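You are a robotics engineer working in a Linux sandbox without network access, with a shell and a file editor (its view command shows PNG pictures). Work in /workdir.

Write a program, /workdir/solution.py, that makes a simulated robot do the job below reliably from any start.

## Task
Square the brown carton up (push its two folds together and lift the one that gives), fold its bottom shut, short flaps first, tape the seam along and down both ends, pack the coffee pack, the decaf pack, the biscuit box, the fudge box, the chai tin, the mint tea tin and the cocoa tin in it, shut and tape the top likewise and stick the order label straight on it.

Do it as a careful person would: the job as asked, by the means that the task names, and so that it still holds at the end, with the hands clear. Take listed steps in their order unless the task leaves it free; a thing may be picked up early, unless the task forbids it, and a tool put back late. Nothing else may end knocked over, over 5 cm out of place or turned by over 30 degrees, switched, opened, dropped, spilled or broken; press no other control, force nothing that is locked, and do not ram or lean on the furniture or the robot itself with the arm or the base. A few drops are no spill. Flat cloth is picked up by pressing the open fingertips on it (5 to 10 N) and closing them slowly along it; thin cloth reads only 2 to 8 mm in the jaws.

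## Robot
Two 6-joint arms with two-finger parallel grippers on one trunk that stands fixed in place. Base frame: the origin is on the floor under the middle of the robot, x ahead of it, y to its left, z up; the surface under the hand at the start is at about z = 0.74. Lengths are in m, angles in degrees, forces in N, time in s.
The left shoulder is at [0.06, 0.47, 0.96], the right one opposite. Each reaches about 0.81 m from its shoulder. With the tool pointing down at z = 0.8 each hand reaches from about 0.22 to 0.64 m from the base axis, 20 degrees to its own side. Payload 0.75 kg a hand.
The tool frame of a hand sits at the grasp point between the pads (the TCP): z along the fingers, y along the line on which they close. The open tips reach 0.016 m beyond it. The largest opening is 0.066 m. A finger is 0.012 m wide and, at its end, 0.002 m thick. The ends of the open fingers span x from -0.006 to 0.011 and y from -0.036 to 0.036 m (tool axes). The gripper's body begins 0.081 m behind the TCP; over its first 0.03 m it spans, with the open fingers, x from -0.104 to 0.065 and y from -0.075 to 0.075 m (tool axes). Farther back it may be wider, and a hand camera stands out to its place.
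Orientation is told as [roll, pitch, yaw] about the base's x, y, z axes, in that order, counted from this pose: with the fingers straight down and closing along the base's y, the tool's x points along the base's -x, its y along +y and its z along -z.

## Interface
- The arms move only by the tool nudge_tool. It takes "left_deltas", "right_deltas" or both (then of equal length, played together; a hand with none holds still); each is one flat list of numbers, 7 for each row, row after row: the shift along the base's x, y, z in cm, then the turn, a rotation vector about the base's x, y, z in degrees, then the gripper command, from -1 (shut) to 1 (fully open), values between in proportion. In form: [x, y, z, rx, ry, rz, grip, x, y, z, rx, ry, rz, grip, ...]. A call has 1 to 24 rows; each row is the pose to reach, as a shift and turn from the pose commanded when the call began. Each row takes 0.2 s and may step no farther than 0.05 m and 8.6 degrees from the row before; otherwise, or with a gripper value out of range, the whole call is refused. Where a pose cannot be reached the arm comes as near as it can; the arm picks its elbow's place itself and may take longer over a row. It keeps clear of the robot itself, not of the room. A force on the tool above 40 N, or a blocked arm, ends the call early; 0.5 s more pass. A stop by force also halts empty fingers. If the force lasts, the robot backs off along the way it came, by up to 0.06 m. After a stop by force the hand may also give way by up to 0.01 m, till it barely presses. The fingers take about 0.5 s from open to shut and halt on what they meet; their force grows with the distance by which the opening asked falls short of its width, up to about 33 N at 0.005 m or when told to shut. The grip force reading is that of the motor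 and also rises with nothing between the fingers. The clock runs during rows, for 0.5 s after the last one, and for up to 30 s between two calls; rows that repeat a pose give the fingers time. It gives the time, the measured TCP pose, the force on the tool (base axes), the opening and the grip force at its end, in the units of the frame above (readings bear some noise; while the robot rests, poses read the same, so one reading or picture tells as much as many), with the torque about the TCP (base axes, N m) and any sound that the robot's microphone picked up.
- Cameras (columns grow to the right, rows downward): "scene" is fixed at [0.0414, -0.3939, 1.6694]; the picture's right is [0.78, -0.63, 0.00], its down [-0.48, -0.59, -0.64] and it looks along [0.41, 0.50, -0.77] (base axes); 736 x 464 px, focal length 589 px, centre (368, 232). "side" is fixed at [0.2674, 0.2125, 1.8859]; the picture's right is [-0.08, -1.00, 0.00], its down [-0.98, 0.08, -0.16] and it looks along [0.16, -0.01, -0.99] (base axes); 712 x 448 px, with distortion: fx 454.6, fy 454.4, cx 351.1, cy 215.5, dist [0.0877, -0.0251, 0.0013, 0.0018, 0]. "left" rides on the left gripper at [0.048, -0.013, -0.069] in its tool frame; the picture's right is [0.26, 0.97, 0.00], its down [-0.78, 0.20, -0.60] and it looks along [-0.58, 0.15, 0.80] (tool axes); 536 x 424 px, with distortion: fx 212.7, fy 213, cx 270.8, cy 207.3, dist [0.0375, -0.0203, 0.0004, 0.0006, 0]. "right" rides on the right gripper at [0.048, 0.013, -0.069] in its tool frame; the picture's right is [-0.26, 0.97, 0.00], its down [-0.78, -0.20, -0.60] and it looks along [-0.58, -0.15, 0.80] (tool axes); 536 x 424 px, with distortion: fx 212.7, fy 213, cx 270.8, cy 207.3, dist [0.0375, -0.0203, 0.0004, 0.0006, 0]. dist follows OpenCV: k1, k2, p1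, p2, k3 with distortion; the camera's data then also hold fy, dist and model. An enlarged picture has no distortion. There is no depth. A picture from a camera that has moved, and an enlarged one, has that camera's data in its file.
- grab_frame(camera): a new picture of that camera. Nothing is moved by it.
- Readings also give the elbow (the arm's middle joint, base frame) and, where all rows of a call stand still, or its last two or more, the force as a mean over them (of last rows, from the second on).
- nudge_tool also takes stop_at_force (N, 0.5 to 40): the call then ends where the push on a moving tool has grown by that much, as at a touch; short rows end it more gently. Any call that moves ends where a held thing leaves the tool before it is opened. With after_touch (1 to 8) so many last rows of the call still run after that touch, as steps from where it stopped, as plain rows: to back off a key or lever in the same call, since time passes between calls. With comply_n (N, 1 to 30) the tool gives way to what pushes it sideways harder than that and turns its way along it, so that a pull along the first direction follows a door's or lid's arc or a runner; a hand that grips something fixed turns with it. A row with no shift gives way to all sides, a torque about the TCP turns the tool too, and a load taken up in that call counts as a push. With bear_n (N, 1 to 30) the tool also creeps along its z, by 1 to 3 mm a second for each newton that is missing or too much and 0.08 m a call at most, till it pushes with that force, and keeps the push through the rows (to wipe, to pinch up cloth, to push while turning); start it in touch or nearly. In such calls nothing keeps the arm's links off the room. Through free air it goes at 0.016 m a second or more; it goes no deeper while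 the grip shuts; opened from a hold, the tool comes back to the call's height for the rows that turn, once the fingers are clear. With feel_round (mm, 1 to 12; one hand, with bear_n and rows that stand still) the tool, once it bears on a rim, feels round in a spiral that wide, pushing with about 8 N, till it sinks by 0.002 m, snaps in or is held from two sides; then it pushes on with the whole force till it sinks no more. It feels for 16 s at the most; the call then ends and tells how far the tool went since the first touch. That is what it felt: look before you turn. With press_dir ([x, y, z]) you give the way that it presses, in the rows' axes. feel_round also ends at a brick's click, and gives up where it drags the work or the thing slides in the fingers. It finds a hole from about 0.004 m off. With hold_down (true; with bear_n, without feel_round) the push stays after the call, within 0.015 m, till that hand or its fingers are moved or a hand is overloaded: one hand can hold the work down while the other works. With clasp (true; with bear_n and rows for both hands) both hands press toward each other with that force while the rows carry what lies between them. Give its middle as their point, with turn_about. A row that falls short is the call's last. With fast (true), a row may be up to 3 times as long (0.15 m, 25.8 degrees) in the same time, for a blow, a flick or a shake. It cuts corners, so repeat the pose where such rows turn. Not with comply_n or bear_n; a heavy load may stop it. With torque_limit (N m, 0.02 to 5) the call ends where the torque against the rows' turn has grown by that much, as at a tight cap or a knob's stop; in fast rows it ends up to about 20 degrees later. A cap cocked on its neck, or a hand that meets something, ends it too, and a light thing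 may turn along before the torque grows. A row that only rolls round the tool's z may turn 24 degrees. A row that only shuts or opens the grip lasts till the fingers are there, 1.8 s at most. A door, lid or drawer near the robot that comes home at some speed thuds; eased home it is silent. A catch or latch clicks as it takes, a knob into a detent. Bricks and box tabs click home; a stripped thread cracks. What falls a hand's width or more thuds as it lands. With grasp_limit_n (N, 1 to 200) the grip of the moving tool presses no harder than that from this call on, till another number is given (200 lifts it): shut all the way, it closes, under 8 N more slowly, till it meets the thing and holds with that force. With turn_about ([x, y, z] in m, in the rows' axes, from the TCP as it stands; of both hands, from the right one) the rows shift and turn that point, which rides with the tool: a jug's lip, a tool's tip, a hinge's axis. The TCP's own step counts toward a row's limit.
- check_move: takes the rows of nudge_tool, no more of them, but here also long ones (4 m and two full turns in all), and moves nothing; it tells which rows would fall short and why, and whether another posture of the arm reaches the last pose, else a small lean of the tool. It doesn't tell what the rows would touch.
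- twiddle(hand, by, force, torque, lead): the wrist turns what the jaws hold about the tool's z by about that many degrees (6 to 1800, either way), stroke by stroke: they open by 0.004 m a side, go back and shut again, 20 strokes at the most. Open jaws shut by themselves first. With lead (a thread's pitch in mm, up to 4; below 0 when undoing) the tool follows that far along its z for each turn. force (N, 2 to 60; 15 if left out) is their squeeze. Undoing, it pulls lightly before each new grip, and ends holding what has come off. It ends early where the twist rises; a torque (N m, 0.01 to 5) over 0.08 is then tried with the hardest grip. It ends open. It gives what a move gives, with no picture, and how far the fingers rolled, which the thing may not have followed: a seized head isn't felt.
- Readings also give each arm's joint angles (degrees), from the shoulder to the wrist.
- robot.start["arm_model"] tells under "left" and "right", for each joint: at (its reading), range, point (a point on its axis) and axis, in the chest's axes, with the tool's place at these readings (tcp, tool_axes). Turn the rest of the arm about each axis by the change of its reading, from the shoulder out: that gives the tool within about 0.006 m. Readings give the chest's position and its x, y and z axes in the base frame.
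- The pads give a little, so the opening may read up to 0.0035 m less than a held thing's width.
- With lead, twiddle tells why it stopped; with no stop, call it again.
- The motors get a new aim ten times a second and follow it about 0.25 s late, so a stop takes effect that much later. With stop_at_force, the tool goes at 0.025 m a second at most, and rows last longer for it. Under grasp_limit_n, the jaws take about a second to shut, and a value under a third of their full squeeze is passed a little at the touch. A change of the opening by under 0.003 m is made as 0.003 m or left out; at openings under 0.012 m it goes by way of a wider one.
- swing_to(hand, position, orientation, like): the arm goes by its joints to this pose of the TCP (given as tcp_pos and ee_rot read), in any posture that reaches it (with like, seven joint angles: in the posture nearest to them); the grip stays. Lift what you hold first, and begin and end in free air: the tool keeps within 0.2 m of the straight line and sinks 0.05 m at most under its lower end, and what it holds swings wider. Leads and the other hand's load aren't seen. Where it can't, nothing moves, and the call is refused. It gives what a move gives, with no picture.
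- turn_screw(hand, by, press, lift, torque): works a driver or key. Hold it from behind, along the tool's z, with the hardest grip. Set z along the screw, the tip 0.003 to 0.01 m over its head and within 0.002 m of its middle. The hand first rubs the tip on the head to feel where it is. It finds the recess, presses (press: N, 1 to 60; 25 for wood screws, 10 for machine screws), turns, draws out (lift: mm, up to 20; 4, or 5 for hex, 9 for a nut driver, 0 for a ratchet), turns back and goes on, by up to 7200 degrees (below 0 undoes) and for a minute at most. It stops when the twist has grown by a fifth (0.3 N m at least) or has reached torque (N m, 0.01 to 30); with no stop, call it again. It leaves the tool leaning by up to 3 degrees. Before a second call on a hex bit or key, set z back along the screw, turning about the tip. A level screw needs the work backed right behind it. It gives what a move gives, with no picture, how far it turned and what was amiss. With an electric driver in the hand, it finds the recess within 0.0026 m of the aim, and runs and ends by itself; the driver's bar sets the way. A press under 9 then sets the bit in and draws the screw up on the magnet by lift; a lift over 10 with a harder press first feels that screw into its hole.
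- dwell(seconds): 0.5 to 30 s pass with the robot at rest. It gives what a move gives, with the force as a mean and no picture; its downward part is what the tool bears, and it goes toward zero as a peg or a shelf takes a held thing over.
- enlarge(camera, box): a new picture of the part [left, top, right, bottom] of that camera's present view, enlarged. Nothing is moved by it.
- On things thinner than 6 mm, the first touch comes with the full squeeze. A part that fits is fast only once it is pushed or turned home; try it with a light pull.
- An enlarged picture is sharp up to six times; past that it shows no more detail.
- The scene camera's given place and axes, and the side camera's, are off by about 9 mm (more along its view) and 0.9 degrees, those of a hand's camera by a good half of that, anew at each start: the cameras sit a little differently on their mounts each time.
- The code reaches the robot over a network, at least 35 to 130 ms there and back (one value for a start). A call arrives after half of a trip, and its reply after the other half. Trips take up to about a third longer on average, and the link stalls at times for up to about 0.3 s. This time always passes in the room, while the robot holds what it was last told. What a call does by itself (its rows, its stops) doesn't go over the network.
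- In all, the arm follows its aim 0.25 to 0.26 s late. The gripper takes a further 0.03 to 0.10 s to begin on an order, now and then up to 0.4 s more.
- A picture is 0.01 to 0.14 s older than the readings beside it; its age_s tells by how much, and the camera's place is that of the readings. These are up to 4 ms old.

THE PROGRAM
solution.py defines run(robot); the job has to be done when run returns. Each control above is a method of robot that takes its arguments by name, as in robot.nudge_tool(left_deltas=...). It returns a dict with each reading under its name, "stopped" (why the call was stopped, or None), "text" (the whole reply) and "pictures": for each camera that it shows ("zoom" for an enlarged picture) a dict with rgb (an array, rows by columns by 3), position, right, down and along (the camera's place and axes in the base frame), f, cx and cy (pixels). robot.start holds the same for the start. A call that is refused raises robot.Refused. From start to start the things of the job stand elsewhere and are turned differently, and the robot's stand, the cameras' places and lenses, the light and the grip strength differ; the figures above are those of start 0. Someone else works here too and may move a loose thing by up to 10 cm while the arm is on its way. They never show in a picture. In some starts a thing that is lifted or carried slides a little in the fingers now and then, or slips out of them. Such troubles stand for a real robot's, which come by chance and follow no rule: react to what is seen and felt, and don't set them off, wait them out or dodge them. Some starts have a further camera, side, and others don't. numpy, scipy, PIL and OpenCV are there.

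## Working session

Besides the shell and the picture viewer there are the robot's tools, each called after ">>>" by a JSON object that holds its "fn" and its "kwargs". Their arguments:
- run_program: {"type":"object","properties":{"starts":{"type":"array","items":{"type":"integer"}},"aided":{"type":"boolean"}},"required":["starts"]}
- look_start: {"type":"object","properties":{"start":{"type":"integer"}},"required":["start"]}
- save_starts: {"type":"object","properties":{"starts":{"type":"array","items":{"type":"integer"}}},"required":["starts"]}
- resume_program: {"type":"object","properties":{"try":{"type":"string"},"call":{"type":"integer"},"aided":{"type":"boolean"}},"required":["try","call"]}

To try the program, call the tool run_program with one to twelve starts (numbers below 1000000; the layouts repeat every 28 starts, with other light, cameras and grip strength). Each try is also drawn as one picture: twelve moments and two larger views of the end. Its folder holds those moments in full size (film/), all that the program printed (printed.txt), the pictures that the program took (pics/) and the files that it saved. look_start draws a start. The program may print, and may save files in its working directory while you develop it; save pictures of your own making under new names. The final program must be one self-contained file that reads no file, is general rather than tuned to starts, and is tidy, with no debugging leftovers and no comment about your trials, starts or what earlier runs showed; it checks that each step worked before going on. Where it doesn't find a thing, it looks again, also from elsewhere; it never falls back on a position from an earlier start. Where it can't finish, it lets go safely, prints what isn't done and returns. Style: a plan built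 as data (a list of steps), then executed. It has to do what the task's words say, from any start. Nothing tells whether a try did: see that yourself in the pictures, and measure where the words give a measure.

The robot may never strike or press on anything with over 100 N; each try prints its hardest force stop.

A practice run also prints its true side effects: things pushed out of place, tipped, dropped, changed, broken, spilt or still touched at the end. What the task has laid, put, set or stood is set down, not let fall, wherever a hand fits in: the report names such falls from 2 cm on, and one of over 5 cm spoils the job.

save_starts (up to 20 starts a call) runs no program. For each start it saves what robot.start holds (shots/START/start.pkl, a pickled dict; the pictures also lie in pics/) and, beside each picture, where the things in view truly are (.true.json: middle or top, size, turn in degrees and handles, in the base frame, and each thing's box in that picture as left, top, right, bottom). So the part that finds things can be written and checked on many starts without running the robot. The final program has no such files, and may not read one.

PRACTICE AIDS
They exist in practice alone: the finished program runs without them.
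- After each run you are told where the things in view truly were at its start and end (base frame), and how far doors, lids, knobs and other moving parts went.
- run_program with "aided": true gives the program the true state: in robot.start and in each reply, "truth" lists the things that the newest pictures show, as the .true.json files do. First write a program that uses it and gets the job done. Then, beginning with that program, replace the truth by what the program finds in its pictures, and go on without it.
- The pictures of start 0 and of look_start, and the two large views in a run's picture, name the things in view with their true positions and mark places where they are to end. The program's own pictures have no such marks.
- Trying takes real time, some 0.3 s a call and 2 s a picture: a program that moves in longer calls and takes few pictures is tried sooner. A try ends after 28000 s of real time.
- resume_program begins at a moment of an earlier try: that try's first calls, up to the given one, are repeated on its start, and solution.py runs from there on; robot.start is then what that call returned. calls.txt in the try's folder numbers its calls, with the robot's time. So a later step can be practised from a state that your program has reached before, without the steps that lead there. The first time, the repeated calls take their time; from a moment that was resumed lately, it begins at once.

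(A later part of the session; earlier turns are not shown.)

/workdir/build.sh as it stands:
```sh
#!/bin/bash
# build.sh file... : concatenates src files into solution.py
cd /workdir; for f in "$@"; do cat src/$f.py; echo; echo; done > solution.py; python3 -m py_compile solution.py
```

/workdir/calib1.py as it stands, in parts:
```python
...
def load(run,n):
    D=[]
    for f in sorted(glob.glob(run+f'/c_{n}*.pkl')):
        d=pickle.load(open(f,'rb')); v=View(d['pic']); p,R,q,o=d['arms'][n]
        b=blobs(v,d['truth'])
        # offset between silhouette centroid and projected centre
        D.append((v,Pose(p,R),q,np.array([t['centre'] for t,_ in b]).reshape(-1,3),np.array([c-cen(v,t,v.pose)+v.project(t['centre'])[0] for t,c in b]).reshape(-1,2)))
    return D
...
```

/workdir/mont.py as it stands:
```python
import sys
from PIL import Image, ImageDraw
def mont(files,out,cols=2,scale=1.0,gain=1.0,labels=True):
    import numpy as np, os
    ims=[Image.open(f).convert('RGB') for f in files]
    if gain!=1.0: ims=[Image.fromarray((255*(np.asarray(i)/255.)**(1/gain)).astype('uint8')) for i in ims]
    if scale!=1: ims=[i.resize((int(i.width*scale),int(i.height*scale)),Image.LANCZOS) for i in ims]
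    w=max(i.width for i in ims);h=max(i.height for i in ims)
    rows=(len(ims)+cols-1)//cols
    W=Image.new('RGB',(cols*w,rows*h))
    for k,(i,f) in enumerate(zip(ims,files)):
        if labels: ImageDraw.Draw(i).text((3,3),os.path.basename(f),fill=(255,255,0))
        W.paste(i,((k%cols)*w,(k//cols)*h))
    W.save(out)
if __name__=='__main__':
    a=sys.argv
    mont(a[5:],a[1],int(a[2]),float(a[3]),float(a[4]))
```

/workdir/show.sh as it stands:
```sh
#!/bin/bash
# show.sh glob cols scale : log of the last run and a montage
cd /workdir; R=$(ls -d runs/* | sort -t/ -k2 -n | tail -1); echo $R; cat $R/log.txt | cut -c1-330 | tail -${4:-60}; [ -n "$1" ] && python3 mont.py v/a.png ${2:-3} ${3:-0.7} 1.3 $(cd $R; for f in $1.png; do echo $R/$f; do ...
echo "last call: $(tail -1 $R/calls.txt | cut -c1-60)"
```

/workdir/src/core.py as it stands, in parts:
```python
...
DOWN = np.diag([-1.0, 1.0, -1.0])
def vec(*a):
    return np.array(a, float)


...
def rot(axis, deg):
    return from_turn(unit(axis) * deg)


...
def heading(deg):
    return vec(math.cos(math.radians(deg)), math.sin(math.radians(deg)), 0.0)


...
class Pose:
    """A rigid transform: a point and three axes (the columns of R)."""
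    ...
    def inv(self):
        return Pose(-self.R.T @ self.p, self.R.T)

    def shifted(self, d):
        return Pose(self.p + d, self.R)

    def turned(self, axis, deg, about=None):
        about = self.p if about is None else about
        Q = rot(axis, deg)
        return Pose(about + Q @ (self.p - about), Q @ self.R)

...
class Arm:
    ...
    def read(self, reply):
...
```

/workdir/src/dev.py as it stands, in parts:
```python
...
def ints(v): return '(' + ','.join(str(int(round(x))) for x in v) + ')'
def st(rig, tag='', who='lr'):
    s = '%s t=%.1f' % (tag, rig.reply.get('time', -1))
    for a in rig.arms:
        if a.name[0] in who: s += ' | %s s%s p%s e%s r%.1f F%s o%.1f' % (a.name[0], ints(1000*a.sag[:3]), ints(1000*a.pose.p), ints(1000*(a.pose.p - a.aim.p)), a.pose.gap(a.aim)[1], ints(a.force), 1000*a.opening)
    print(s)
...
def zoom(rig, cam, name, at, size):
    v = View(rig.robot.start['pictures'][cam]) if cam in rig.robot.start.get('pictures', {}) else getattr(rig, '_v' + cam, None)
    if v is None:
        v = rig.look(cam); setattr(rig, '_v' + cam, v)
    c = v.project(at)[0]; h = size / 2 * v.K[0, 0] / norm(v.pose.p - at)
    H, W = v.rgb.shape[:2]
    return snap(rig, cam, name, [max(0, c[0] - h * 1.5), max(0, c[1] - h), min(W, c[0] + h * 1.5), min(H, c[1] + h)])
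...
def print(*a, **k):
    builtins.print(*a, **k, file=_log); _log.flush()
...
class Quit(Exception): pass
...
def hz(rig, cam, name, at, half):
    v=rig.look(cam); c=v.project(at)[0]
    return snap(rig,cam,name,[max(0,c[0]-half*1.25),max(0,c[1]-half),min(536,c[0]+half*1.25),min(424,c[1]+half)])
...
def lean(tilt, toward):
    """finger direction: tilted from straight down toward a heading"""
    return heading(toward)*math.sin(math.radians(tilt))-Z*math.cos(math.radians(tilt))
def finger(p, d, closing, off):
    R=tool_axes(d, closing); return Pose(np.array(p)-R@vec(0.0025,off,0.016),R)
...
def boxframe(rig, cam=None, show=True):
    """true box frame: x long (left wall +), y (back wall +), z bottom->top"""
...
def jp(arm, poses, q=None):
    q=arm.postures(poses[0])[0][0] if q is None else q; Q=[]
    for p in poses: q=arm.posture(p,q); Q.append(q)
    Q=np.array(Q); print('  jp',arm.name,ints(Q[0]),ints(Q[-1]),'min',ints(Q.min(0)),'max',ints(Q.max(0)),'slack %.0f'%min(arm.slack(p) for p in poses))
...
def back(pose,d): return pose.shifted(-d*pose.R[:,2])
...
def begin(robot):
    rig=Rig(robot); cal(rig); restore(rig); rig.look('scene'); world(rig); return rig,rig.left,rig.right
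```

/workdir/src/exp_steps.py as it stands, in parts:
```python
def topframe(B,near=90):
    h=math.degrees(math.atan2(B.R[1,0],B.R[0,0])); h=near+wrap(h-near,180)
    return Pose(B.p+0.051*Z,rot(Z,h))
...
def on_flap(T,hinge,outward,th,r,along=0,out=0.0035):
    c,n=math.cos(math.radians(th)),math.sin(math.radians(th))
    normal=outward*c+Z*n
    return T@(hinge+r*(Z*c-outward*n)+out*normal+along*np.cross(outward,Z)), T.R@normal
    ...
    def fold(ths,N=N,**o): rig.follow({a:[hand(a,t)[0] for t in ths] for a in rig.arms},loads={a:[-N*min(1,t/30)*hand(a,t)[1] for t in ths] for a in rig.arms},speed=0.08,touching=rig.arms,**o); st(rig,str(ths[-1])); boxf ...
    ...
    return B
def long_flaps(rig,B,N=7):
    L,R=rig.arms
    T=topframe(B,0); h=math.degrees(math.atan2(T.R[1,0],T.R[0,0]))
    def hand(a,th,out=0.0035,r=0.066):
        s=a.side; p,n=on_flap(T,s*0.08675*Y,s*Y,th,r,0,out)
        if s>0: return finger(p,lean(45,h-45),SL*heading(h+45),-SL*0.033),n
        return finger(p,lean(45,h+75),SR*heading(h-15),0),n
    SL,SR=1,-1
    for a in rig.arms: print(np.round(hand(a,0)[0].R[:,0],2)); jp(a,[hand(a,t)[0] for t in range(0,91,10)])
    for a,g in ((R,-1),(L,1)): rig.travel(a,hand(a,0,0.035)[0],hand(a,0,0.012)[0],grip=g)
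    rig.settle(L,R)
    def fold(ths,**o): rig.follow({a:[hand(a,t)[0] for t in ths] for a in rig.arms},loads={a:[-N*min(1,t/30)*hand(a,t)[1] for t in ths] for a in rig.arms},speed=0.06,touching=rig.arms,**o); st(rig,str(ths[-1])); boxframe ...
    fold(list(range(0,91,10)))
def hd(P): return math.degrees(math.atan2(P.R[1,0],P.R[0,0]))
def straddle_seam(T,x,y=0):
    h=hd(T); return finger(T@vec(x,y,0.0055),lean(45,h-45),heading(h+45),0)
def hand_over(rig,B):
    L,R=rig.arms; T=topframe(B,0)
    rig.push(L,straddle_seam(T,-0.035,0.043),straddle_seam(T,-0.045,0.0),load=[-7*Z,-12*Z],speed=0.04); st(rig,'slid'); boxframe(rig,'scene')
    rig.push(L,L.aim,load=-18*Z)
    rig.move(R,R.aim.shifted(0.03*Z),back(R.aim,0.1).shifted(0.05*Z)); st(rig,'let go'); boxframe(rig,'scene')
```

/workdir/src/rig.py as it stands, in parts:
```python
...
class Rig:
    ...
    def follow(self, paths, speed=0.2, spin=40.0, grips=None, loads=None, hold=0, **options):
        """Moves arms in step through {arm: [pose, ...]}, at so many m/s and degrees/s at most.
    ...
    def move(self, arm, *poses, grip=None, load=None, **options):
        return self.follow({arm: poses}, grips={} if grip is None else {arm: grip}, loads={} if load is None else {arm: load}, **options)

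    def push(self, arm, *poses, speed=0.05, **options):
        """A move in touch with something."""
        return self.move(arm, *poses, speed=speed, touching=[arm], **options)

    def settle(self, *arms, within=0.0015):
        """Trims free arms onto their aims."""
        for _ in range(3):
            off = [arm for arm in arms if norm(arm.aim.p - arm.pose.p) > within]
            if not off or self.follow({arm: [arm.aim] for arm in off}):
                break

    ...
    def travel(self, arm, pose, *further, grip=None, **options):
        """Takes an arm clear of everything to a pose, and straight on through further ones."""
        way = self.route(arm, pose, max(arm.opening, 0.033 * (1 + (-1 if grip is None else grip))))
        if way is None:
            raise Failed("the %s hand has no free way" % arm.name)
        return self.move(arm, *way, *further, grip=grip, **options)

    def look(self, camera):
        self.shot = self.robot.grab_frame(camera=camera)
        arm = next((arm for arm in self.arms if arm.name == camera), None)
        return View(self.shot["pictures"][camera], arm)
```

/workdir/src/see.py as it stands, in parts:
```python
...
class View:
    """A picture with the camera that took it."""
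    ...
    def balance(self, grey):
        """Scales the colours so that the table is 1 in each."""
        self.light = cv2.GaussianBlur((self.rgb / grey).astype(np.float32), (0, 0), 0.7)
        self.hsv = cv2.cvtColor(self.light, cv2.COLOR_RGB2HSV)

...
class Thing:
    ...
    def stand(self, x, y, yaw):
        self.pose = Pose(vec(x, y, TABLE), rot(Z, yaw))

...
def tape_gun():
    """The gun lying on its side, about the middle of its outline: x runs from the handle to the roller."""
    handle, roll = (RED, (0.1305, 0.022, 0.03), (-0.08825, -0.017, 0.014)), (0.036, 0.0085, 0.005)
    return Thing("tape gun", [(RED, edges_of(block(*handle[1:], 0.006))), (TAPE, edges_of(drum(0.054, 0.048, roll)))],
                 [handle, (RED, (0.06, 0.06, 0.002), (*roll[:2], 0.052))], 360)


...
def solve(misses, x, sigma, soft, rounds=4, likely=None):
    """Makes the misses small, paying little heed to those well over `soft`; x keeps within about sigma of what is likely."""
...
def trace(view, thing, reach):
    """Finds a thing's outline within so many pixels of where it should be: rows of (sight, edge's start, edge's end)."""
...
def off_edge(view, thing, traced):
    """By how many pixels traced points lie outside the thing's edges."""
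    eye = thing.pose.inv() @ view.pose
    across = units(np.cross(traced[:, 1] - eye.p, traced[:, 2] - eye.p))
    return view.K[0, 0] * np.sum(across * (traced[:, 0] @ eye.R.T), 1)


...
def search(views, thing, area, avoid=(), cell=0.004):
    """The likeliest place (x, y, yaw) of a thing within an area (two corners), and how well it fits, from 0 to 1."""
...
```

>>> {"fn": "resume_program", "kwargs": {"try": "066_start4", "call": 77, "aided": true}}

```text
start 4: the program crashed; ended at 151 s after 18 calls; force stops 0; side effects: tp carton back bottom is still touched; picture: runs/068_start4/film.png
truly, at the start (base frame, m): brown carton middle [0.4, -0.085, 0.742], turned -90.0 degrees; coffee pack middle [0.304, 0.172, 0.757], turned -114.0 degrees; brown carton inside top [0.355, -0.085, 0.828], turned -90.0 degrees; decaf pack middle [0.42, 0.333, 0.757], turned 74.0 degrees; biscuit box middle [0.461, 0.151, 0.755], turned 24.0 degrees; fudge box middle [0.603, -0.041, 0.754], turned -148.0 degrees; chai tin middle [0.575, 0.096, 0.758], turned 164.0 degrees; mint tea tin middle [0.5, 0.245, 0.758], turned 106.0 degrees; cocoa tin middle [0.618, 0.211, 0.758], turned 14.0 degrees; order label middle [0.645, -0.47, 0.815], turned -90.0 degrees; brown carton left bottom flap middle [0.31, -0.05, 0.749], turned to 0.0 degrees (shut 90.0, open 0.0); brown carton front bottom flap middle [0.306, -0.085, 0.742], turned to 0.0 degrees (shut 90.0, open 0.0); brown carton left wall middle [0.4, -0.05, 0.749], turned to 2.0 degrees (shut 90.0, open 0.0); brown carton back bottom flap middle [0.306, -0.255, 0.752], turned to 0.0 degrees (shut 90.0, open 0.0); brown carton back wall middle [0.4, -0.255, 0.752], turned to 178.0 degrees (shut 90.0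, open 0.0); brown carton left top flap middle [0.49, -0.05, 0.749], turned to 0.0 degrees (shut 90.0, open 0.0)
truly, at the end (base frame, m): brown carton middle [0.39, -0.161, 0.875], turned -14.0 degrees; coffee pack middle [0.304, 0.172, 0.757], turned -114.0 degrees; brown carton inside top [0.411, -0.077, 0.92], turned -14.0 degrees; decaf pack middle [0.42, 0.333, 0.757], turned 74.0 degrees; biscuit box middle [0.461, 0.151, 0.755], turned 24.0 degrees; fudge box middle [0.603, -0.041, 0.754], turned -148.0 degrees; chai tin middle [0.575, 0.096, 0.758], turned 164.0 degrees; mint tea tin middle [0.5, 0.245, 0.758], turned 106.0 degrees; cocoa tin middle [0.618, 0.211, 0.758], turned 14.0 degrees; order label middle [0.645, -0.47, 0.815], turned -90.0 degrees; brown carton back bottom flap middle [0.415, -0.033, 0.926], turned to 90.3 degrees (shut 90.0, open 0.0); brown carton left bottom flap middle [0.332, -0.056, 0.92], turned to 93.1 degrees (shut 90.0, open 0.0); brown carton back wall middle [0.426, 0.009, 0.875], turned to 87.9 degrees (shut 90.0, open 0.0); brown carton front bottom flap middle [0.398, -0.128, 0.953], turned to 52.0 degrees (shut 90.0, open 0.0); brown carton right bottom flap middle [0.484, -0.097, 0.92], turned to 92.5 degrees (shut 90.0, open 0.0); brown carton left wall middle [0.29, -0.047, 0.875], turned to 92.1 degrees (shut 90.0, open 0.0)
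truly, parts that move: brown carton left bottom flap turns from 90 (shut) to 0 (open) degrees: 0 at the start, 0 to 93.1 on the way, 93.1 at the end; brown carton front bottom flap turns from 90 (shut) to 0 (open) degrees: 0 at the start, 0 to 90.4 on the way, 52 at the end; brown carton left wall turns from 90 (shut) to 0 (open) degrees: 2 at the start, 2 to 92.1 on the way, 92.1 at the end; brown carton back bottom flap turns from 90 (shut) to 0 (open) degrees: 0 at the start, -0.6 to 90.4 on the way, 90.3 at the end; brown carton back wall turns from 90 (shut) to 0 (open) degrees: 178 at the start, 87.9 to 178 on the way, 87.9 at the end; brown carton left top flap turns from 90 (shut) to 0 (open) degrees: 0 at the start, 0 to 0 on the way, 0 at the end; brown carton right bottom flap turns from 90 (shut) to 0 (open) degrees: 92.5 at the start, 92.5 to 92.5 on the way, 92.5 at the end; brown carton right wall turns from 90 (shut) to 0 (open) degrees: 88.9 at the start, 88.9 to 89.2 on the way, 89.2 at the end
Traceback (most recent call last):
  File "solution.py", line 746, in run
    try: experiment(robot)
         ~~~~~~~~~~^^^^^^^
  File "solution.py", line 926, in experiment
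    G=Pose(g[0]['centre'],rot(Z,g[0]['yaw']))
           ~^^^
IndexError: list index out of range
```

```bash
cd /workdir; ./show.sh 'a?' 2 0.8
```

```text
runs/068_start4
no state None
    B(418,-68,876) hd164.6 up(0,0,-100) phi88.9 res0.3 backB=-1 frontB=0 leftB=93 rightB=92
[-0.35  0.61 -0.71]
  jp left (43,21,83,20,34,-27) (51,31,78,15,26,-18) min (43,21,77,14,26,-27) max (51,31,83,20,34,-17) slack 19
[-0.36 -0.61 -0.71]
  jp right (34,-4,116,38,31,-52) (41,12,110,43,20,-53) min (34,-4,109,35,20,-53) max (41,12,116,43,31,-46) slack 11
90 t=140.5 | l s(2,2,9) p(450,-14,946) e(2,10,3) r0.5 F(-1,3,12) o65.4 | r s(1,0,1) p(412,-99,947) e(4,-2,4) r0.4 F(-2,-4,15) o0.0
    B(420,-60,876) hd164.7 up(0,0,-100) phi89.2 res0.4 backB=90 frontB=90 leftB=93 rightB=92
    B(420,-60,876) hd164.7 up(0,0,-100) phi89.2 res0.4 backB=90 frontB=90 leftB=93 rightB=92
slid t=144.4 | l s(2,2,9) p(395,-12,945) e(24,27,-1) r3.6 F(-1,14,13) o65.0 | r s(1,0,1) p(411,-97,946) e(3,0,2) r0.4 F(-3,-4,15) o0.0
    B(409,-74,875) hd165.9 up(0,0,-100) phi92.1 res0.8 backB=90 frontB=90 leftB=93 rightB=92
let go t=147.5 | l s(2,2,9) p(394,-15,944) e(22,25,-2) r3.1 F(3,7,14) o65.0 | r s(-4,1,3) p(379,-159,1062) e(6,-1,-3) r0.8 F(4,3,-1) o0.0
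    B(408,-76,875) hd165.9 up(0,0,-100) phi92.1 res0.5 backB=90 frontB=52 leftB=93 rightB=92
[]
last call: 95 151.0 s grab_frame
```

View /workdir/v/a.png

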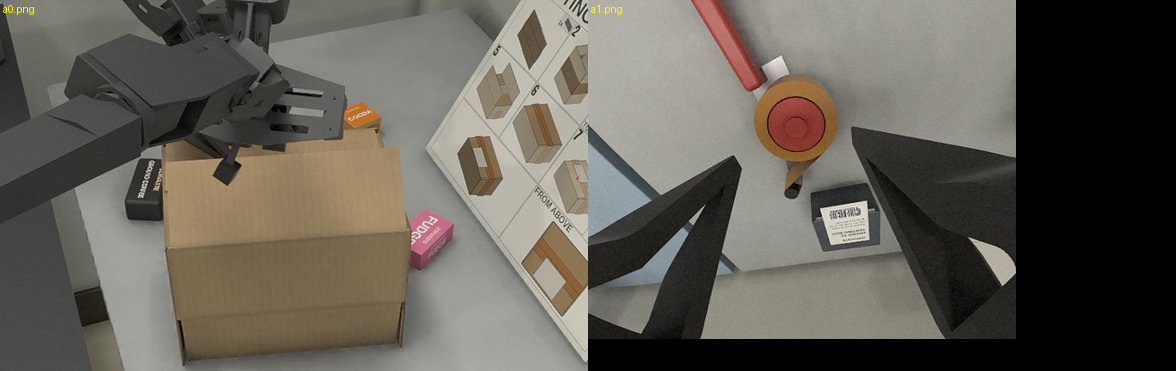

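```bash
cd /workdir; cat >> src/see.py <<'EOF'


def refine(views, thing):
    """Fits a thing's place to its outline; gives how many points of the outline fit."""
    for reach, soft in ((9, 3.0), (5, 1.2), (3, 0.6)):
        traces = [(view, thing, trace(view, thing, reach)) for view in views]
        traces = [t for t in traces if len(t[2]) > 2]
        if not traces:
            return 0

        def misses(place):
            thing.stand(*place)
            return np.concatenate([off_edge(*t) for t in traces])
        left = solve(misses, thing.place, vec(0.05, 0.05, 10), soft)[1]
    return int(np.sum(np.abs(left) < 1.5))
EOF
python3 - <<'EOF'
s=open('/workdir/src/rig.py').read()
s=s.replace("""        return View(self.shot["pictures"][camera], arm)""","""        view = View(self.shot["pictures"][camera], arm)
        if hasattr(arm, "grey"):
            view.balance(arm.grey)
            view.clear = arm.clear
        return view""")
open('/workdir/src/rig.py','w').write(s)
s=open('/workdir/src/exp_steps.py').read()
s=s[:s.index('def long_flaps')]+'''def hd(P): return math.degrees(math.atan2(P.R[1,0],P.R[0,0]))
def long_flaps(rig,B,N=7,x0=-0.06):
    L,R=rig.arms
    T=topframe(B,0); h=hd(T)
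    def hand(a,th,out=0.0035,r=0.066):
        s=a.side; p,n=on_flap(T,vec(x0+(0.033 if s>0 else 0.012),s*0.08675,0),s*Y,th,r if s>0 else 0.06,0,out)
        if s>0: return finger(p,lean(45,h-90),-heading(h),-0.033),n
        return finger(p,lean(52,h+90),-heading(h),0),n
    for a in rig.arms: print(np.round(hand(a,0)[0].R[:,0],2)); jp(a,[hand(a,t)[0] for t in range(0,91,10)])
    for a,g in ((R,-1),(L,1)): rig.travel(a,hand(a,0,0.035)[0],hand(a,0,0.012)[0],grip=g)
    rig.settle(L,R)
    ths=range(0,91,10)
    rig.follow({a:[hand(a,t)[0] for t in ths] for a in rig.arms},loads={a:[-N*min(1,t/30)*hand(a,t)[1] for t in ths] for a in rig.arms},speed=0.06,touching=rig.arms); st(rig,'folded'); boxframe(rig,'scene')
    P=L.aim; pivot=P@vec(0.0025,-0.033,0.016)
    way=[P.turned(T.R[:,1],7,pivot).turned(Z,t,pivot) for t in (0,15,30,45)]+[P.turned(Z,45,pivot)]; jp(L,way)
    rig.push(L,*way,load=[-N*Z]*4+[-2.2*N*Z],spin=25); st(rig,'pivoted'); B=boxframe(rig,'scene'); zoom(rig,'scene','a0',B.p+0.03*Z,0.4)
    rig.move(R,R.aim.shifted(0.015*Z),back(R.aim,0.12).shifted(0.03*Z)); st(rig,'let go'); return boxframe(rig,'scene')
def find_gun(rig):
    L,R=rig.arms; gun=tape_gun(); views=[]
    for p in (vec(0.46,-0.5,0.93),vec(0.52,-0.42,0.9)):
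        rig.travel(R,Pose(p,rot(Y,-15)@DOWN),grip=1); views.append(rig.look('right'))
    place,fit=search(views,gun,((0.35,-0.6),(0.6,-0.25))); gun.stand(*place); n=refine(views,gun); print('gun',gun.place,fit,n)
    G=gun.pose.shifted(0.029*Z); KEEP['G']=(G.p,G.R); return G
'''
open('/workdir/src/exp_steps.py','w').write(s)
EOF
cat > src/exp.py <<'EOF'
START=4
def experiment(robot):
    rig,L,R=begin(robot)
    B=boxframe(rig,'scene'); rig.box=(B,(0.25,0.18,0.275)); B=long_flaps(rig,B,7); rig.box=(B.shifted(-0.043*Z),(0.25,0.18,0.19))
    G=find_gun(rig)
    rig.travel(R,Pose(G@vec(0.14,-0.02,0.08),DOWN)); hz(rig,'right','a2',G@vec(0.11,-0.03,0),90)
    rig.travel(R,Pose(G@vec(0.12,-0.08,0.06),rot(Z,90)@rot(Y,-15)@DOWN)); hz(rig,'right','a3',G@vec(0.11,-0.03,0),100)
    rig.travel(R,Pose(G@vec(0.03,-0.02,0.10),DOWN)); hz(rig,'right','a1',G@vec(0.0,-0.02,0),130)
    boxframe(rig,'scene')
EOF
./build.sh core see calib rig dev exp_steps exp
```

```text
(no output)
```

>>> {"fn": "resume_program", "kwargs": {"try": "066_start4", "call": 77, "aided": true}}

```text
start 4: the program ran to its end; ended at 146 s after 11 calls; force stops 0; side effects: tp carton back bottom is still touched; tp carton front bottom is still touched; picture: runs/069_start4/film.png
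truly, at the start (base frame, m): brown carton middle [0.4, -0.085, 0.742], turned -90.0 degrees; coffee pack middle [0.304, 0.172, 0.757], turned -114.0 degrees; brown carton inside top [0.355, -0.085, 0.828], turned -90.0 degrees; decaf pack middle [0.42, 0.333, 0.757], turned 74.0 degrees; biscuit box middle [0.461, 0.151, 0.755], turned 24.0 degrees; fudge box middle [0.603, -0.041, 0.754], turned -148.0 degrees; chai tin middle [0.575, 0.096, 0.758], turned 164.0 degrees; mint tea tin middle [0.5, 0.245, 0.758], turned 106.0 degrees; cocoa tin middle [0.618, 0.211, 0.758], turned 14.0 degrees; order label middle [0.645, -0.47, 0.815], turned -90.0 degrees; brown carton left bottom flap middle [0.31, -0.05, 0.749], turned to 0.0 degrees (shut 90.0, open 0.0); brown carton front bottom flap middle [0.306, -0.085, 0.742], turned to 0.0 degrees (shut 90.0, open 0.0); brown carton left wall middle [0.4, -0.05, 0.749], turned to 2.0 degrees (shut 90.0, open 0.0); brown carton back bottom flap middle [0.306, -0.255, 0.752], turned to 0.0 degrees (shut 90.0, open 0.0); brown carton back wall middle [0.4, -0.255, 0.752], turned to 178.0 degrees (shut 90.0, open 0.0); brown carton left top flap middle [0.49, -0.05, 0.749], turned to 0.0 degrees (shut 90.0, open 0.0)
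truly, at the end (base frame, m): brown carton middle [0.394, -0.146, 0.876], turned -15.0 degrees; coffee pack middle [0.304, 0.172, 0.757], turned -114.0 degrees; brown carton inside top [0.417, -0.063, 0.921], turned -15.0 degrees; decaf pack middle [0.42, 0.333, 0.757], turned 74.0 degrees; biscuit box middle [0.461, 0.151, 0.755], turned 24.0 degrees; fudge box middle [0.603, -0.041, 0.754], turned -148.0 degrees; chai tin middle [0.575, 0.096, 0.758], turned 164.0 degrees; mint tea tin middle [0.5, 0.245, 0.758], turned 106.0 degrees; cocoa tin middle [0.618, 0.211, 0.758], turned 14.0 degrees; order label middle [0.645, -0.47, 0.815], turned -90.0 degrees; brown carton left bottom flap middle [0.343, -0.043, 0.921], turned to 93.0 degrees (shut 90.0, open 0.0); brown carton front bottom flap middle [0.405, -0.105, 0.927], turned to 90.4 degrees (shut 90.0, open 0.0); brown carton back bottom flap middle [0.433, -0.022, 0.927], turned to 90.4 degrees (shut 90.0, open 0.0); brown carton left wall middle [0.301, -0.031, 0.876], turned to 88.4 degrees (shut 90.0, open 0.0); brown carton back wall middle [0.444, 0.02, 0.876], turned to 91.6 degrees (shut 90.0, open 0.0); brown carton right bottom flap middle [0.495, -0.083, 0.921], turned to 92.4 degrees (shut 90.0, open 0.0)
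truly, parts that move: brown carton left bottom flap turns from 90 (shut) to 0 (open) degrees: 0 at the start, 0 to 93 on the way, 93 at the end; brown carton front bottom flap turns from 90 (shut) to 0 (open) degrees: 0 at the start, 0 to 90.4 on the way, 90.4 at the end; brown carton left wall turns from 90 (shut) to 0 (open) degrees: 2 at the start, 2 to 88.9 on the way, 88.4 at the end; brown carton back bottom flap turns from 90 (shut) to 0 (open) degrees: 0 at the start, -0.6 to 90.4 on the way, 90.4 at the end; brown carton back wall turns from 90 (shut) to 0 (open) degrees: 178 at the start, 91.1 to 178 on the way, 91.6 at the end; brown carton left top flap turns from 90 (shut) to 0 (open) degrees: 0 at the start, 0 to 0 on the way, 0 at the end; brown carton right bottom flap turns from 90 (shut) to 0 (open) degrees: 92.5 at the start, 92.4 to 92.5 on the way, 92.4 at the end; brown carton right wall turns from 90 (shut) to 0 (open) degrees: 88.9 at the start, 88.9 to 88.9 on the way, 88.9 at the end
```

```bash
cd /workdir; ./show.sh 'a?' 2 0.8
```

```text
runs/069_start4
no state None
    B(418,-68,876) hd164.6 up(0,0,-100) phi88.9 res0.3 backB=-1 frontB=0 leftB=93 rightB=92
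[-0.19 -0.68  0.71]
  jp left (39,23,80,44,64,102) (47,33,76,45,54,103) min (39,23,75,43,54,102) max (47,33,80,45,64,106) slack 28
[-0.16 -0.59 -0.79]
  jp right (33,-6,124,66,36,-88) (40,9,118,81,27,-101) min (33,-6,118,66,27,-101) max (40,9,124,81,36,-87) slack 19
folded t=142.5 | l s(0,-3,5) p(365,-19,940) e(-5,1,0) r0.6 F(2,-2,11) o65.7 | r s(-1,0,0) p(362,-91,946) e(0,1,4) r0.6 F(0,0,16) o0.0
    B(418,-66,876) hd164.6 up(0,0,-100) phi88.4 res0.5 backB=90 frontB=90 leftB=93 rightB=92
  jp left (46,36,70,45,62,109) (60,26,89,0,20,183) min (46,26,70,0,20,109) max (60,36,89,45,62,183) slack -2
  >> t=146.1 left hand out of reach, approached as far as the arm can: row 14 (row 14: joint 6 at its end (1 is at the shoulder); short by 0.011 m and 3.0 degrees)
STOP t=146.1 | l s(0,-3,5) p(364,-42,941) e(0,0,0) r0.0 F(5,-8,11) o65.7 | r s(-1,0,0) p(362,-91,947) e(0,0,0) r0.0 F(0,0,14) o0.0
    box ([0.394, -0.146, 0.876], -15.0, 90) backB=90.4 backW=91.6 frontB=90.4 leftB=93.0 leftW=88.4 rightB=92.4
last call: 88 146.3 s grab_frame
```

View /workdir/v/a.png

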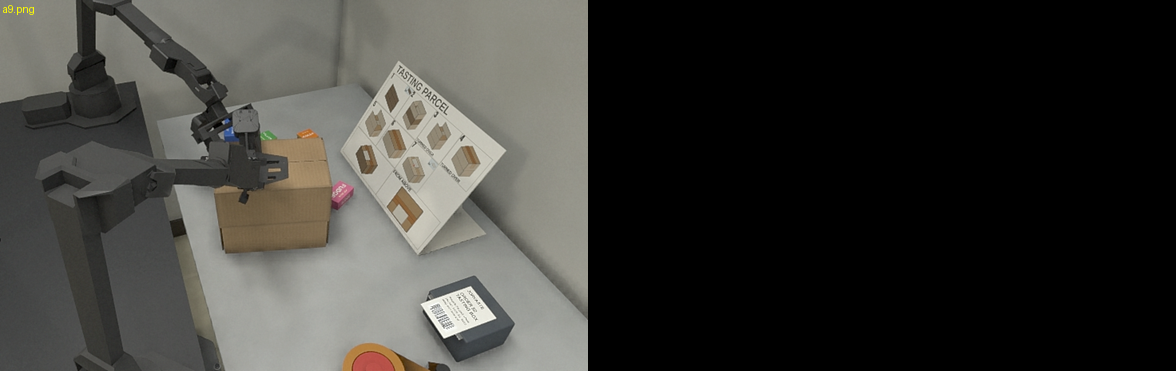

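```bash
cd /workdir; sed -i 's/def hand(a,th,out=0.0035,r=0.066):/def hand(a,th,out=0.0035,r=0.069):/; s/for t in (0,15,30,45)\]+\[P.turned(Z,45,pivot)\]/for t in (0,11,22,32)]+[P.turned(Z,32,pivot)]/' src/exp_steps.py; ./build.sh core see calib rig dev exp_steps exp
```

```text
(no output)
```

>>> {"fn": "resume_program", "kwargs": {"try": "066_start4", "call": 77, "aided": true}}

```text
start 4: the program ran to its end; ended at 167 s after 27 calls; force stops 0; side effects: tp carton left bottom is still touched; tp carton back bottom is still touched; picture: runs/070_start4/film.png
truly, at the start (base frame, m): brown carton middle [0.4, -0.085, 0.742], turned -90.0 degrees; coffee pack middle [0.304, 0.172, 0.757], turned -114.0 degrees; brown carton inside top [0.355, -0.085, 0.828], turned -90.0 degrees; decaf pack middle [0.42, 0.333, 0.757], turned 74.0 degrees; biscuit box middle [0.461, 0.151, 0.755], turned 24.0 degrees; fudge box middle [0.603, -0.041, 0.754], turned -148.0 degrees; chai tin middle [0.575, 0.096, 0.758], turned 164.0 degrees; mint tea tin middle [0.5, 0.245, 0.758], turned 106.0 degrees; cocoa tin middle [0.618, 0.211, 0.758], turned 14.0 degrees; order label middle [0.645, -0.47, 0.815], turned -90.0 degrees; brown carton left bottom flap middle [0.31, -0.05, 0.749], turned to 0.0 degrees (shut 90.0, open 0.0); brown carton front bottom flap middle [0.306, -0.085, 0.742], turned to 0.0 degrees (shut 90.0, open 0.0); brown carton left wall middle [0.4, -0.05, 0.749], turned to 2.0 degrees (shut 90.0, open 0.0); brown carton back bottom flap middle [0.306, -0.255, 0.752], turned to 0.0 degrees (shut 90.0, open 0.0); brown carton back wall middle [0.4, -0.255, 0.752], turned to 178.0 degrees (shut 90.0, open 0.0); brown carton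 left top flap middle [0.49, -0.05, 0.749], turned to 0.0 degrees (shut 90.0, open 0.0)
truly, at the end (base frame, m): brown carton middle [0.402, -0.066, 0.878], turned -5.0 degrees; coffee pack middle [0.304, 0.172, 0.757], turned -114.0 degrees; brown carton inside top [0.408, 0.02, 0.922], turned -5.0 degrees; decaf pack middle [0.42, 0.333, 0.757], turned 74.0 degrees; biscuit box middle [0.461, 0.151, 0.755], turned 24.0 degrees; fudge box middle [0.603, -0.041, 0.754], turned -148.0 degrees; chai tin middle [0.575, 0.103, 0.758], turned 154.0 degrees; mint tea tin middle [0.5, 0.245, 0.758], turned 106.0 degrees; cocoa tin middle [0.618, 0.211, 0.758], turned 14.0 degrees; order label middle [0.645, -0.47, 0.815], turned -90.0 degrees; brown carton left bottom flap middle [0.332, 0.025, 0.919], turned to 96.1 degrees (shut 90.0, open 0.0); brown carton front bottom flap middle [0.401, -0.065, 0.972], turned to 1.7 degrees (shut 90.0, open 0.0); red tape gun middle [0.414, -0.526, 0.769], turned 10.0 degrees; brown carton left wall middle [0.289, 0.03, 0.876], turned to 88.5 degrees (shut 90.0, open 0.0); brown carton back bottom flap middle [0.416, 0.064, 0.937], turned to 79.0 degrees (shut 90.0, open 0.0); brown carton right bottom flap middle [0.489, 0.015, 0.924], turned to 92.3 degrees (shut 90.0, open 0.0)
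truly, parts that move: brown carton left bottom flap turns from 90 (shut) to 0 (open) degrees: 0 at the start, 0 to 96.2 on the way, 96.1 at the end; brown carton front bottom flap turns from 90 (shut) to 0 (open) degrees: 0 at the start, 0 to 2.5 on the way, 1.7 at the end; brown carton left wall turns from 90 (shut) to 0 (open) degrees: 2 at the start, 2 to 88.9 on the way, 88.5 at the end; brown carton back bottom flap turns from 90 (shut) to 0 (open) degrees: 0 at the start, -0.6 to 79.1 on the way, 79 at the end; brown carton back wall turns from 90 (shut) to 0 (open) degrees: 178 at the start, 91.1 to 178 on the way, 91.1 at the end; brown carton left top flap turns from 90 (shut) to 0 (open) degrees: 0 at the start, 0 to 0 on the way, 0 at the end; brown carton right bottom flap turns from 90 (shut) to 0 (open) degrees: 92.5 at the start, 92.3 to 92.5 on the way, 92.3 at the end; brown carton right wall turns from 90 (shut) to 0 (open) degrees: 88.9 at the start, 88.9 to 88.9 on the way, 88.9 at the end
```

```bash
cd /workdir; ./show.sh 'a?' 2 0.8
```

```text
runs/070_start4
no state None
    B(418,-68,876) hd164.6 up(0,0,-100) phi88.9 res0.3 backB=-1 frontB=0 leftB=93 rightB=92
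[-0.19 -0.68  0.71]
  jp left (39,23,80,43,64,102) (47,33,76,45,54,103) min (39,23,75,43,54,102) max (47,33,80,45,64,106) slack 27
[-0.16 -0.59 -0.79]
  jp right (33,-6,124,66,36,-88) (40,9,118,81,27,-101) min (33,-6,118,66,27,-101) max (40,9,124,81,36,-87) slack 19
folded t=143.4 | l s(0,-3,5) p(358,-26,936) e(-11,-3,-4) r2.4 F(1,-3,8) o65.7 | r s(-1,-1,-1) p(358,-96,933) e(-4,-4,-10) r1.5 F(2,0,3) o0.0
    B(428,-9,876) hd157.9 up(0,0,-100) phi87.7 res0.5 backB=77 frontB=2 frontT=-1 leftB=93 rightB=92
  jp left (46,36,70,45,62,109) (56,26,88,28,24,144) min (46,26,70,28,24,109) max (56,36,88,45,62,144) slack 18
pivoted t=146.8 | l s(0,-3,5) p(359,-34,932) e(-3,7,-8) r1.8 F(5,-5,13) o65.7 | r s(-1,-1,-1) p(358,-96,932) e(-4,-4,-10) r1.6 F(1,-1,2) o0.0
    B(411,19,877) hd175.3 up(1,0,-100) phi88.5 res0.7 backB=79 frontB=2 frontT=0 leftB=96 rightB=92
let go t=149.4 | l s(0,-3,5) p(359,-33,932) e(-3,8,-8) r1.9 F(4,-5,13) o65.7 | r s(-3,1,-1) p(339,-186,1046) e(2,-3,0) r0.4 F(4,3,0) o0.0
    B(411,19,877) hd175.5 up(1,0,-100) phi88.5 res0.7 backB=79 frontB=2 frontT=0 leftB=96 rightB=92
gun [ 0.4163 -0.5252 10.6529] 0.3999195694923401 70
    B(411,20,877) hd175.4 up(1,0,-100) phi88.5 res0.4 backB=79 frontB=2 leftB=96 rightB=92
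last call: 104 166.9 s grab_frame
```

View /workdir/v/a.png

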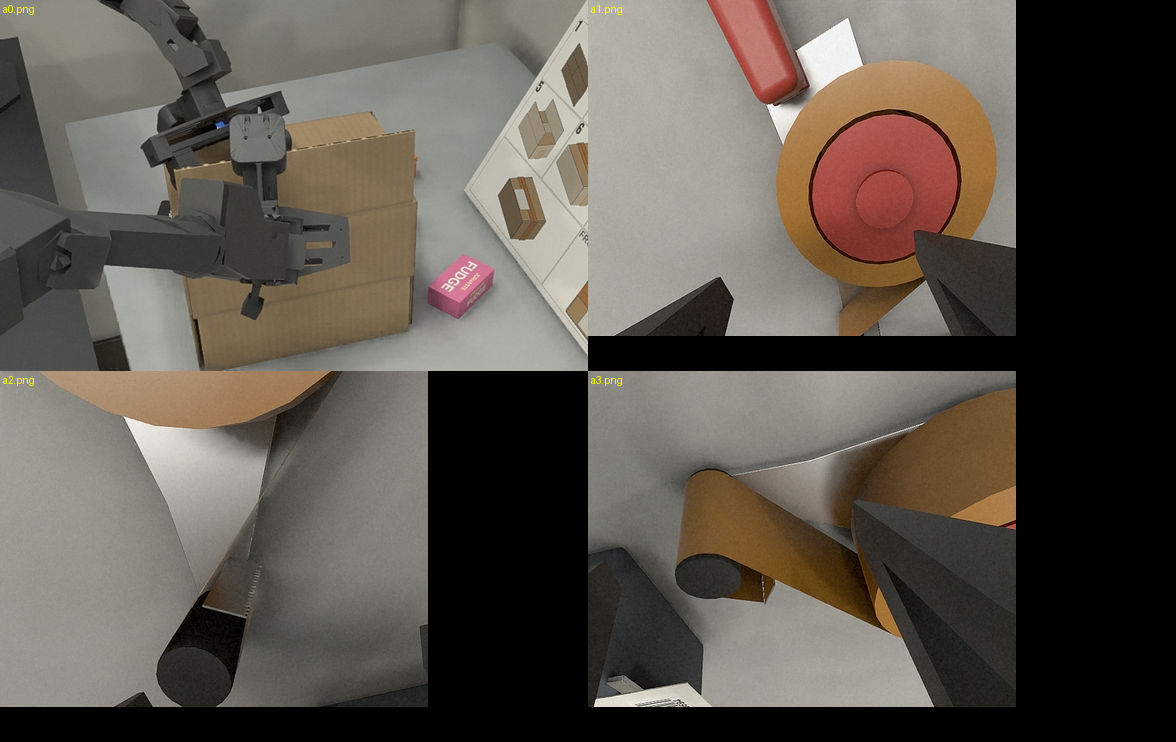

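```bash
cd /workdir; python3 - <<'EOF'
s=open('/workdir/src/exp_steps.py').read()
old=s[s.index("    ths=range(0,91,10)\n"):s.index("    P=L.aim; pivot")]
new='''    def fold(ths):
        rig.follow({a:[hand(a,t)[0] for t in ths] for a in rig.arms},loads={a:[-N*min(1,t/30)*hand(a,t)[1] for t in ths] for a in rig.arms},speed=0.06,touching=rig.arms); st(rig,'fold%d'%ths[-1]); Bt=topframe(boxframe(rig,'scene'),0)
        print('      tips',*[ints(1000*(Bt.inv()@(a.pose@vec(0.0025,y,0.016)))) for a,y in ((L,-0.033),(L,0.033),(R,0))])
    st(rig,'ready'); boxframe(rig,'scene')
    for ths in ([0],[5],[10],[15],[20],[30],[40]): fold(ths)
    raise Quit()
'''
open('/workdir/src/exp_tmp.py','w').write(s.replace(old,new))
EOF
./build.sh core see calib rig dev exp_tmp exp
```

```text
(no output)
```

>>> {"fn": "resume_program", "kwargs": {"try": "066_start4", "call": 77, "aided": true}}

```text
start 4: the program ran to its end; ended at 148 s after 22 calls; force stops 0; side effects: tp carton back bottom is still touched; tp carton front bottom is still touched; picture: runs/071_start4/film.png
truly, at the start (base frame, m): brown carton middle [0.4, -0.085, 0.742], turned -90.0 degrees; coffee pack middle [0.304, 0.172, 0.757], turned -114.0 degrees; brown carton inside top [0.355, -0.085, 0.828], turned -90.0 degrees; decaf pack middle [0.42, 0.333, 0.757], turned 74.0 degrees; biscuit box middle [0.461, 0.151, 0.755], turned 24.0 degrees; fudge box middle [0.603, -0.041, 0.754], turned -148.0 degrees; chai tin middle [0.575, 0.096, 0.758], turned 164.0 degrees; mint tea tin middle [0.5, 0.245, 0.758], turned 106.0 degrees; cocoa tin middle [0.618, 0.211, 0.758], turned 14.0 degrees; order label middle [0.645, -0.47, 0.815], turned -90.0 degrees; brown carton left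 bottom flap middle [0.31, -0.05, 0.749], turned to 0.0 degrees (shut 90.0, open 0.0); brown carton front bottom flap middle [0.306, -0.085, 0.742], turned to 0.0 degrees (shut 90.0, open 0.0); brown carton left wall middle [0.4, -0.05, 0.749], turned to 2.0 degrees (shut 90.0, open 0.0); brown carton back bottom flap middle [0.306, -0.255, 0.752], turned to 0.0 degrees (shut 90.0, open 0.0); brown carton back wall middle [0.4, -0.255, 0.752], turned to 178.0 degrees (shut 90.0, open 0.0); brown carton left top flap middle [0.49, -0.05, 0.749], turned to 0.0 degrees (shut 90.0, open 0.0)
truly, at the end (base frame, m): brown carton middle [0.394, -0.147, 0.876], turned -15.0 degrees; coffee pack middle [0.304, 0.172, 0.757], turned -114.0 degrees; brown carton inside top [0.416, -0.063, 0.921], turned -15.0 degrees; decaf pack middle [0.42, 0.333, 0.757], turned 74.0 degrees; biscuit box middle [0.461, 0.151, 0.755], turned 24.0 degrees; fudge box middle [0.603, -0.041, 0.754], turned -148.0 degrees; chai tin middle [0.575, 0.096, 0.758], turned 164.0 degrees; mint tea tin middle [0.5, 0.245, 0.758], turned 106.0 degrees; cocoa tin middle [0.618, 0.211, 0.758], turned 14.0 degrees; order label middle [0.645, -0.47, 0.815], turned -90.0 degrees; brown carton front bottom flap middle [0.4, -0.122, 0.962], turned to 37.1 degrees (shut 90.0, open 0.0); brown carton back bottom flap middle [0.437, -0.007, 0.961], turned to 39.0 degrees (shut 90.0, open 0.0); brown carton left bottom flap middle [0.342, -0.045, 0.921], turned to 93.0 degrees (shut 90.0, open 0.0); brown carton back wall middle [0.444, 0.019, 0.876], turned to 91.9 degrees (shut 90.0, open 0.0); brown carton left wall middle [0.301, -0.032, 0.876], turned to 88.1 degrees (shut 90.0, open 0.0); brown carton right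 bottom flap middle [0.495, -0.083, 0.921], turned to 92.4 degrees (shut 90.0, open 0.0)
truly, parts that move: brown carton left bottom flap turns from 90 (shut) to 0 (open) degrees: 0 at the start, 0 to 93 on the way, 93 at the end; brown carton front bottom flap turns from 90 (shut) to 0 (open) degrees: 0 at the start, 0 to 37.1 on the way, 37.1 at the end; brown carton left wall turns from 90 (shut) to 0 (open) degrees: 2 at the start, 2 to 88.9 on the way, 88.1 at the end; brown carton back bottom flap turns from 90 (shut) to 0 (open) degrees: 0 at the start, -0.6 to 39 on the way, 39 at the end; brown carton back wall turns from 90 (shut) to 0 (open) degrees: 178 at the start, 91.1 to 178 on the way, 91.9 at the end; brown carton left top flap turns from 90 (shut) to 0 (open) degrees: 0 at the start, 0 to 0 on the way, 0 at the end; brown carton right bottom flap turns from 90 (shut) to 0 (open) degrees: 92.5 at the start, 92.4 to 92.5 on the way, 92.4 at the end; brown carton right wall turns from 90 (shut) to 0 (open) degrees: 88.9 at the start, 88.9 to 88.9 on the way, 88.9 at the end
```

```bash
cd /workdir; ./show.sh
```

```text
runs/071_start4
no state None
    B(418,-68,876) hd164.6 up(0,0,-100) phi88.9 res0.3 backB=-1 frontB=0 leftB=93 rightB=92
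[-0.19 -0.68  0.71]
  jp left (39,23,80,43,64,102) (47,33,76,45,54,103) min (39,23,75,43,54,102) max (47,33,80,45,64,106) slack 27
[-0.16 -0.59 -0.79]
  jp right (33,-6,124,66,36,-88) (40,9,118,81,27,-101) min (33,-6,118,66,27,-101) max (40,9,124,81,36,-87) slack 19
ready t=139.9 | l s(0,-2,4) p(390,55,1006) e(0,-1,0) r0.3 F(0,0,1) o65.7 | r s(0,-1,0) p(343,-162,999) e(0,0,0) r0.3 F(6,5,0) o0.0
    B(418,-68,876) hd164.6 up(0,0,-100) phi88.9 res0.3 backB=-1 frontB=0 leftB=93 rightB=92
fold0 t=141.0 | l s(0,-2,4) p(388,49,1003) e(0,2,-3) r0.4 F(-4,5,-1) o65.7 | r s(0,-1,0) p(346,-155,996) e(0,-2,-2) r0.5 F(-5,-5,0) o0.0
    B(418,-68,876) hd164.3 up(0,0,-100) phi88.9 res0.6 backB=1 frontB=1 leftB=93 rightB=92
      tips (-27,91,66) (-93,91,67) (-46,-93,57)
fold5 t=142.0 | l s(0,-2,4) p(389,44,1004) e(3,3,-2) r0.6 F(-6,7,-2) o65.7 | r s(0,-1,0) p(347,-151,996) e(1,-3,-3) r0.7 F(-6,-7,-1) o0.0
    B(418,-67,876) hd164.4 up(0,0,-100) phi88.8 res0.6 backB=5 frontB=5 leftB=93 rightB=92
      tips (-24,86,67) (-90,86,67) (-45,-89,57)
fold10 t=143.0 | l s(0,-2,4) p(389,40,1002) e(4,4,-3) r0.8 F(-4,9,-1) o65.7 | r s(0,-1,0) p(349,-146,996) e(1,-3,-2) r0.7 F(-6,-8,0) o0.0
    B(418,-67,876) hd164.4 up(0,0,-100) phi88.7 res0.7 backB=8 frontB=9 leftB=93 rightB=92
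      tips (-24,82,65) (-90,81,65) (-45,-84,57)
fold15 t=144.1 | l s(0,-2,4) p(388,35,1002) e(4,5,-2) r1.0 F(-4,10,0) o65.7 | r s(0,-1,0) p(352,-143,994) e(2,-5,-3) r1.0 F(-5,-10,2) o0.0
    B(418,-66,876) hd164.6 up(0,0,-100) phi88.4 res0.5 backB=13 frontB=12 leftB=93 rightB=92
      tips (-23,77,65) (-89,76,65) (-44,-81,55)
fold20 t=145.2 | l s(0,-2,4) p(386,30,1000) e(4,6,-3) r1.2 F(-4,10,1) o65.7 | r s(0,-1,0) p(354,-139,994) e(3,-5,-3) r0.8 F(-6,-10,2) o0.0
    B(419,-65,876) hd164.8 up(0,0,-100) phi88.1 res0.3 backB=18 frontB=16 leftB=93 rightB=92
      tips (-23,70,63) (-89,69,63) (-43,-77,55)
fold30 t=146.4 | l s(0,-2,4) p(382,17,995) e(4,4,-4) r1.2 F(-2,10,2) o65.8 | r s(0,-1,0) p(354,-127,990) e(1,-3,-3) r0.7 F(-5,-10,3) o0.0
    B(419,-64,876) hd164.9 up(0,0,-100) phi88.1 res0.6 backB=30 frontB=26 leftB=93 rightB=92
      tips (-23,56,58) (-89,55,58) (-45,-67,51)
fold40 t=147.7 | l s(0,-2,4) p(380,8,989) e(4,5,-3) r1.2 F(-2,8,3) o65.9 | r s(0,-1,0) p(357,-118,984) e(1,-3,-3) r0.2 F(-6,-8,5) o0.0
    B(419,-64,876) hd164.9 up(0,0,-100) phi88.1 res0.6 backB=39 frontB=37 leftB=93 rightB=92
      tips (-23,47,52) (-89,46,52) (-46,-58,45)
last call: 99 147.8 s grab_frame
```

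```bash
cd /workdir; ls runs/070_start4/film; sed -n '78,90p' runs/070_start4/calls.txt | tr '\n' ';'; echo; sed -n '78,88p' runs/071_start4/calls.txt | tr '\n' ';'; python3 - <<'EOF'
import pickle,numpy as np
np.set_printoptions(precision=4,suppress=True,linewidth=200)
for r in ('070','071'):
    print()
    for x in pickle.load(open('/workdir/runs/%s_start4/reads.pkl'%r,'rb'))[:18]:
        print(r,x[0][0],x[2],x[6]) if x[0]=='left' else print('      ',x[0][0],x[2],x[6])
EOF
```

```text
00_127s.png
01_127s.png
02_127s.png
03_128s.png
04_137s.png
05_144s.png
06_147s.png
07_150s.png
08_158s.png
09_166s.png
10_167s.png
11_167s.png
78 127.3 s grab_frame;79 127.5 s grab_frame;80 132.7 s nudge_tool;81 137.2 s nudge_tool;82 138.0 s nudge_tool;83 138.9 s nudge_tool;84 143.4 s nudge_tool;85 143.5 s grab_frame;86 146.8 s nudge_tool;87 147.0 s grab_frame;88 147.2 s enlarge;89 149.4 s nudge_tool;90 149.6 s grab_frame;
78 127.3 s grab_frame;79 127.5 s grab_frame;80 132.7 s nudge_tool;81 137.2 s nudge_tool;82 138.2 s nudge_tool;83 139.1 s nudge_tool;84 139.9 s nudge_tool;85 140.1 s grab_frame;86 141.0 s nudge_tool;87 141.1 s grab_frame;88 142.0 s nudge_tool;
070 l [0.3035 0.3003 1.0098] [ 3.8 -1.6  0.5]
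       r [ 0.3961 -0.145   1.0737] [-7.8 -7.2 -4.6]
070 l [0.3032 0.3006 1.0099] [ 2.7 -2.  -0.1]
       r [ 0.3463 -0.1618  1.0011] [-4.3 -2.6 -0.4]
070 l [0.3856 0.0559 0.9912] [-5.1  4.6 -1.5]
       r [ 0.3479 -0.1607  1.0018] [-2.8 -3.   0.8]
070 l [0.3908 0.0527 0.9987] [-5.8  4.6 -1.7]
       r [ 0.3488 -0.1617  1.0035] [5.4 4.9 0. ]
070 l [0.3903 0.0527 0.9975] [-3.3  2.2  0.1]
       r [ 0.3475 -0.163   1.0038] [ 5.5  3.7 -1.2]
070 l [ 0.3542 -0.0286  0.9282] [ 1.4 -3.1  8. ]
       r [ 0.364  -0.0976  0.9357] [1.6 0.4 3.1]
070 l [ 0.3549 -0.0385  0.9299] [ 5.  -5.  12.6]
       r [ 0.3636 -0.098   0.935 ] [ 0.9 -0.7  2.2]
070 l [ 0.3549 -0.0384  0.93  ] [ 4.5 -4.7 12.6]
       r [ 0.3418 -0.1869  1.0502] [4.5 3.4 0.4]
070 l [ 0.3547 -0.0382  0.9301] [ 4.2 -3.4 11.7]
       r [ 0.4512 -0.4974  0.9296] [-5.1  0.3 -2.1]

071 l [0.3035 0.3003 1.0098] [ 3.8 -1.6  0.5]
       r [ 0.3961 -0.145   1.0737] [-7.8 -7.2 -4.6]
071 l [0.3032 0.3006 1.0099] [ 2.7 -2.  -0.1]
       r [ 0.3463 -0.1618  1.0011] [-4.3 -2.6 -0.4]
071 l [0.3856 0.0559 0.9912] [-5.1  4.6 -1.5]
       r [ 0.3479 -0.1607  1.0018] [-2.8 -3.   0.8]
071 l [0.3908 0.0524 0.9988] [-5.8  4.6 -1.7]
       r [ 0.348 -0.162  1.004] [5.8 4.3 0.3]
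071 l [0.3906 0.0524 0.9982] [ 0.5 -0.1  1.7]
       r [ 0.347  -0.1626  1.0029] [ 5.8  3.2 -0.8]
071 l [0.3886 0.0518 0.9979] [ 0.  -0.3  1.4]
       r [ 0.3469 -0.1627  1.0029] [6.  4.6 0.5]
071 l [0.3868 0.0457 0.9953] [-4.1  5.4 -1.1]
       r [ 0.3498 -0.1562  1.    ] [-4.6 -5.  -0.5]
071 l [0.3879 0.0409 0.9961] [-6.   6.9 -1.9]
       r [ 0.3513 -0.1523  0.9998] [-5.8 -6.6 -0.7]
071 l [0.3873 0.0365 0.9942] [-4.4  8.7 -0.8]
       r [ 0.3531 -0.1476  0.9996] [-6.  -7.8 -0.2]
```

```bash
cd /workdir; python3 mont.py v/a.png 2 0.7 1.3 runs/070_start4/film/04_137s.png runs/070_start4/film/05_144s.png
```

```text
(no output)
```

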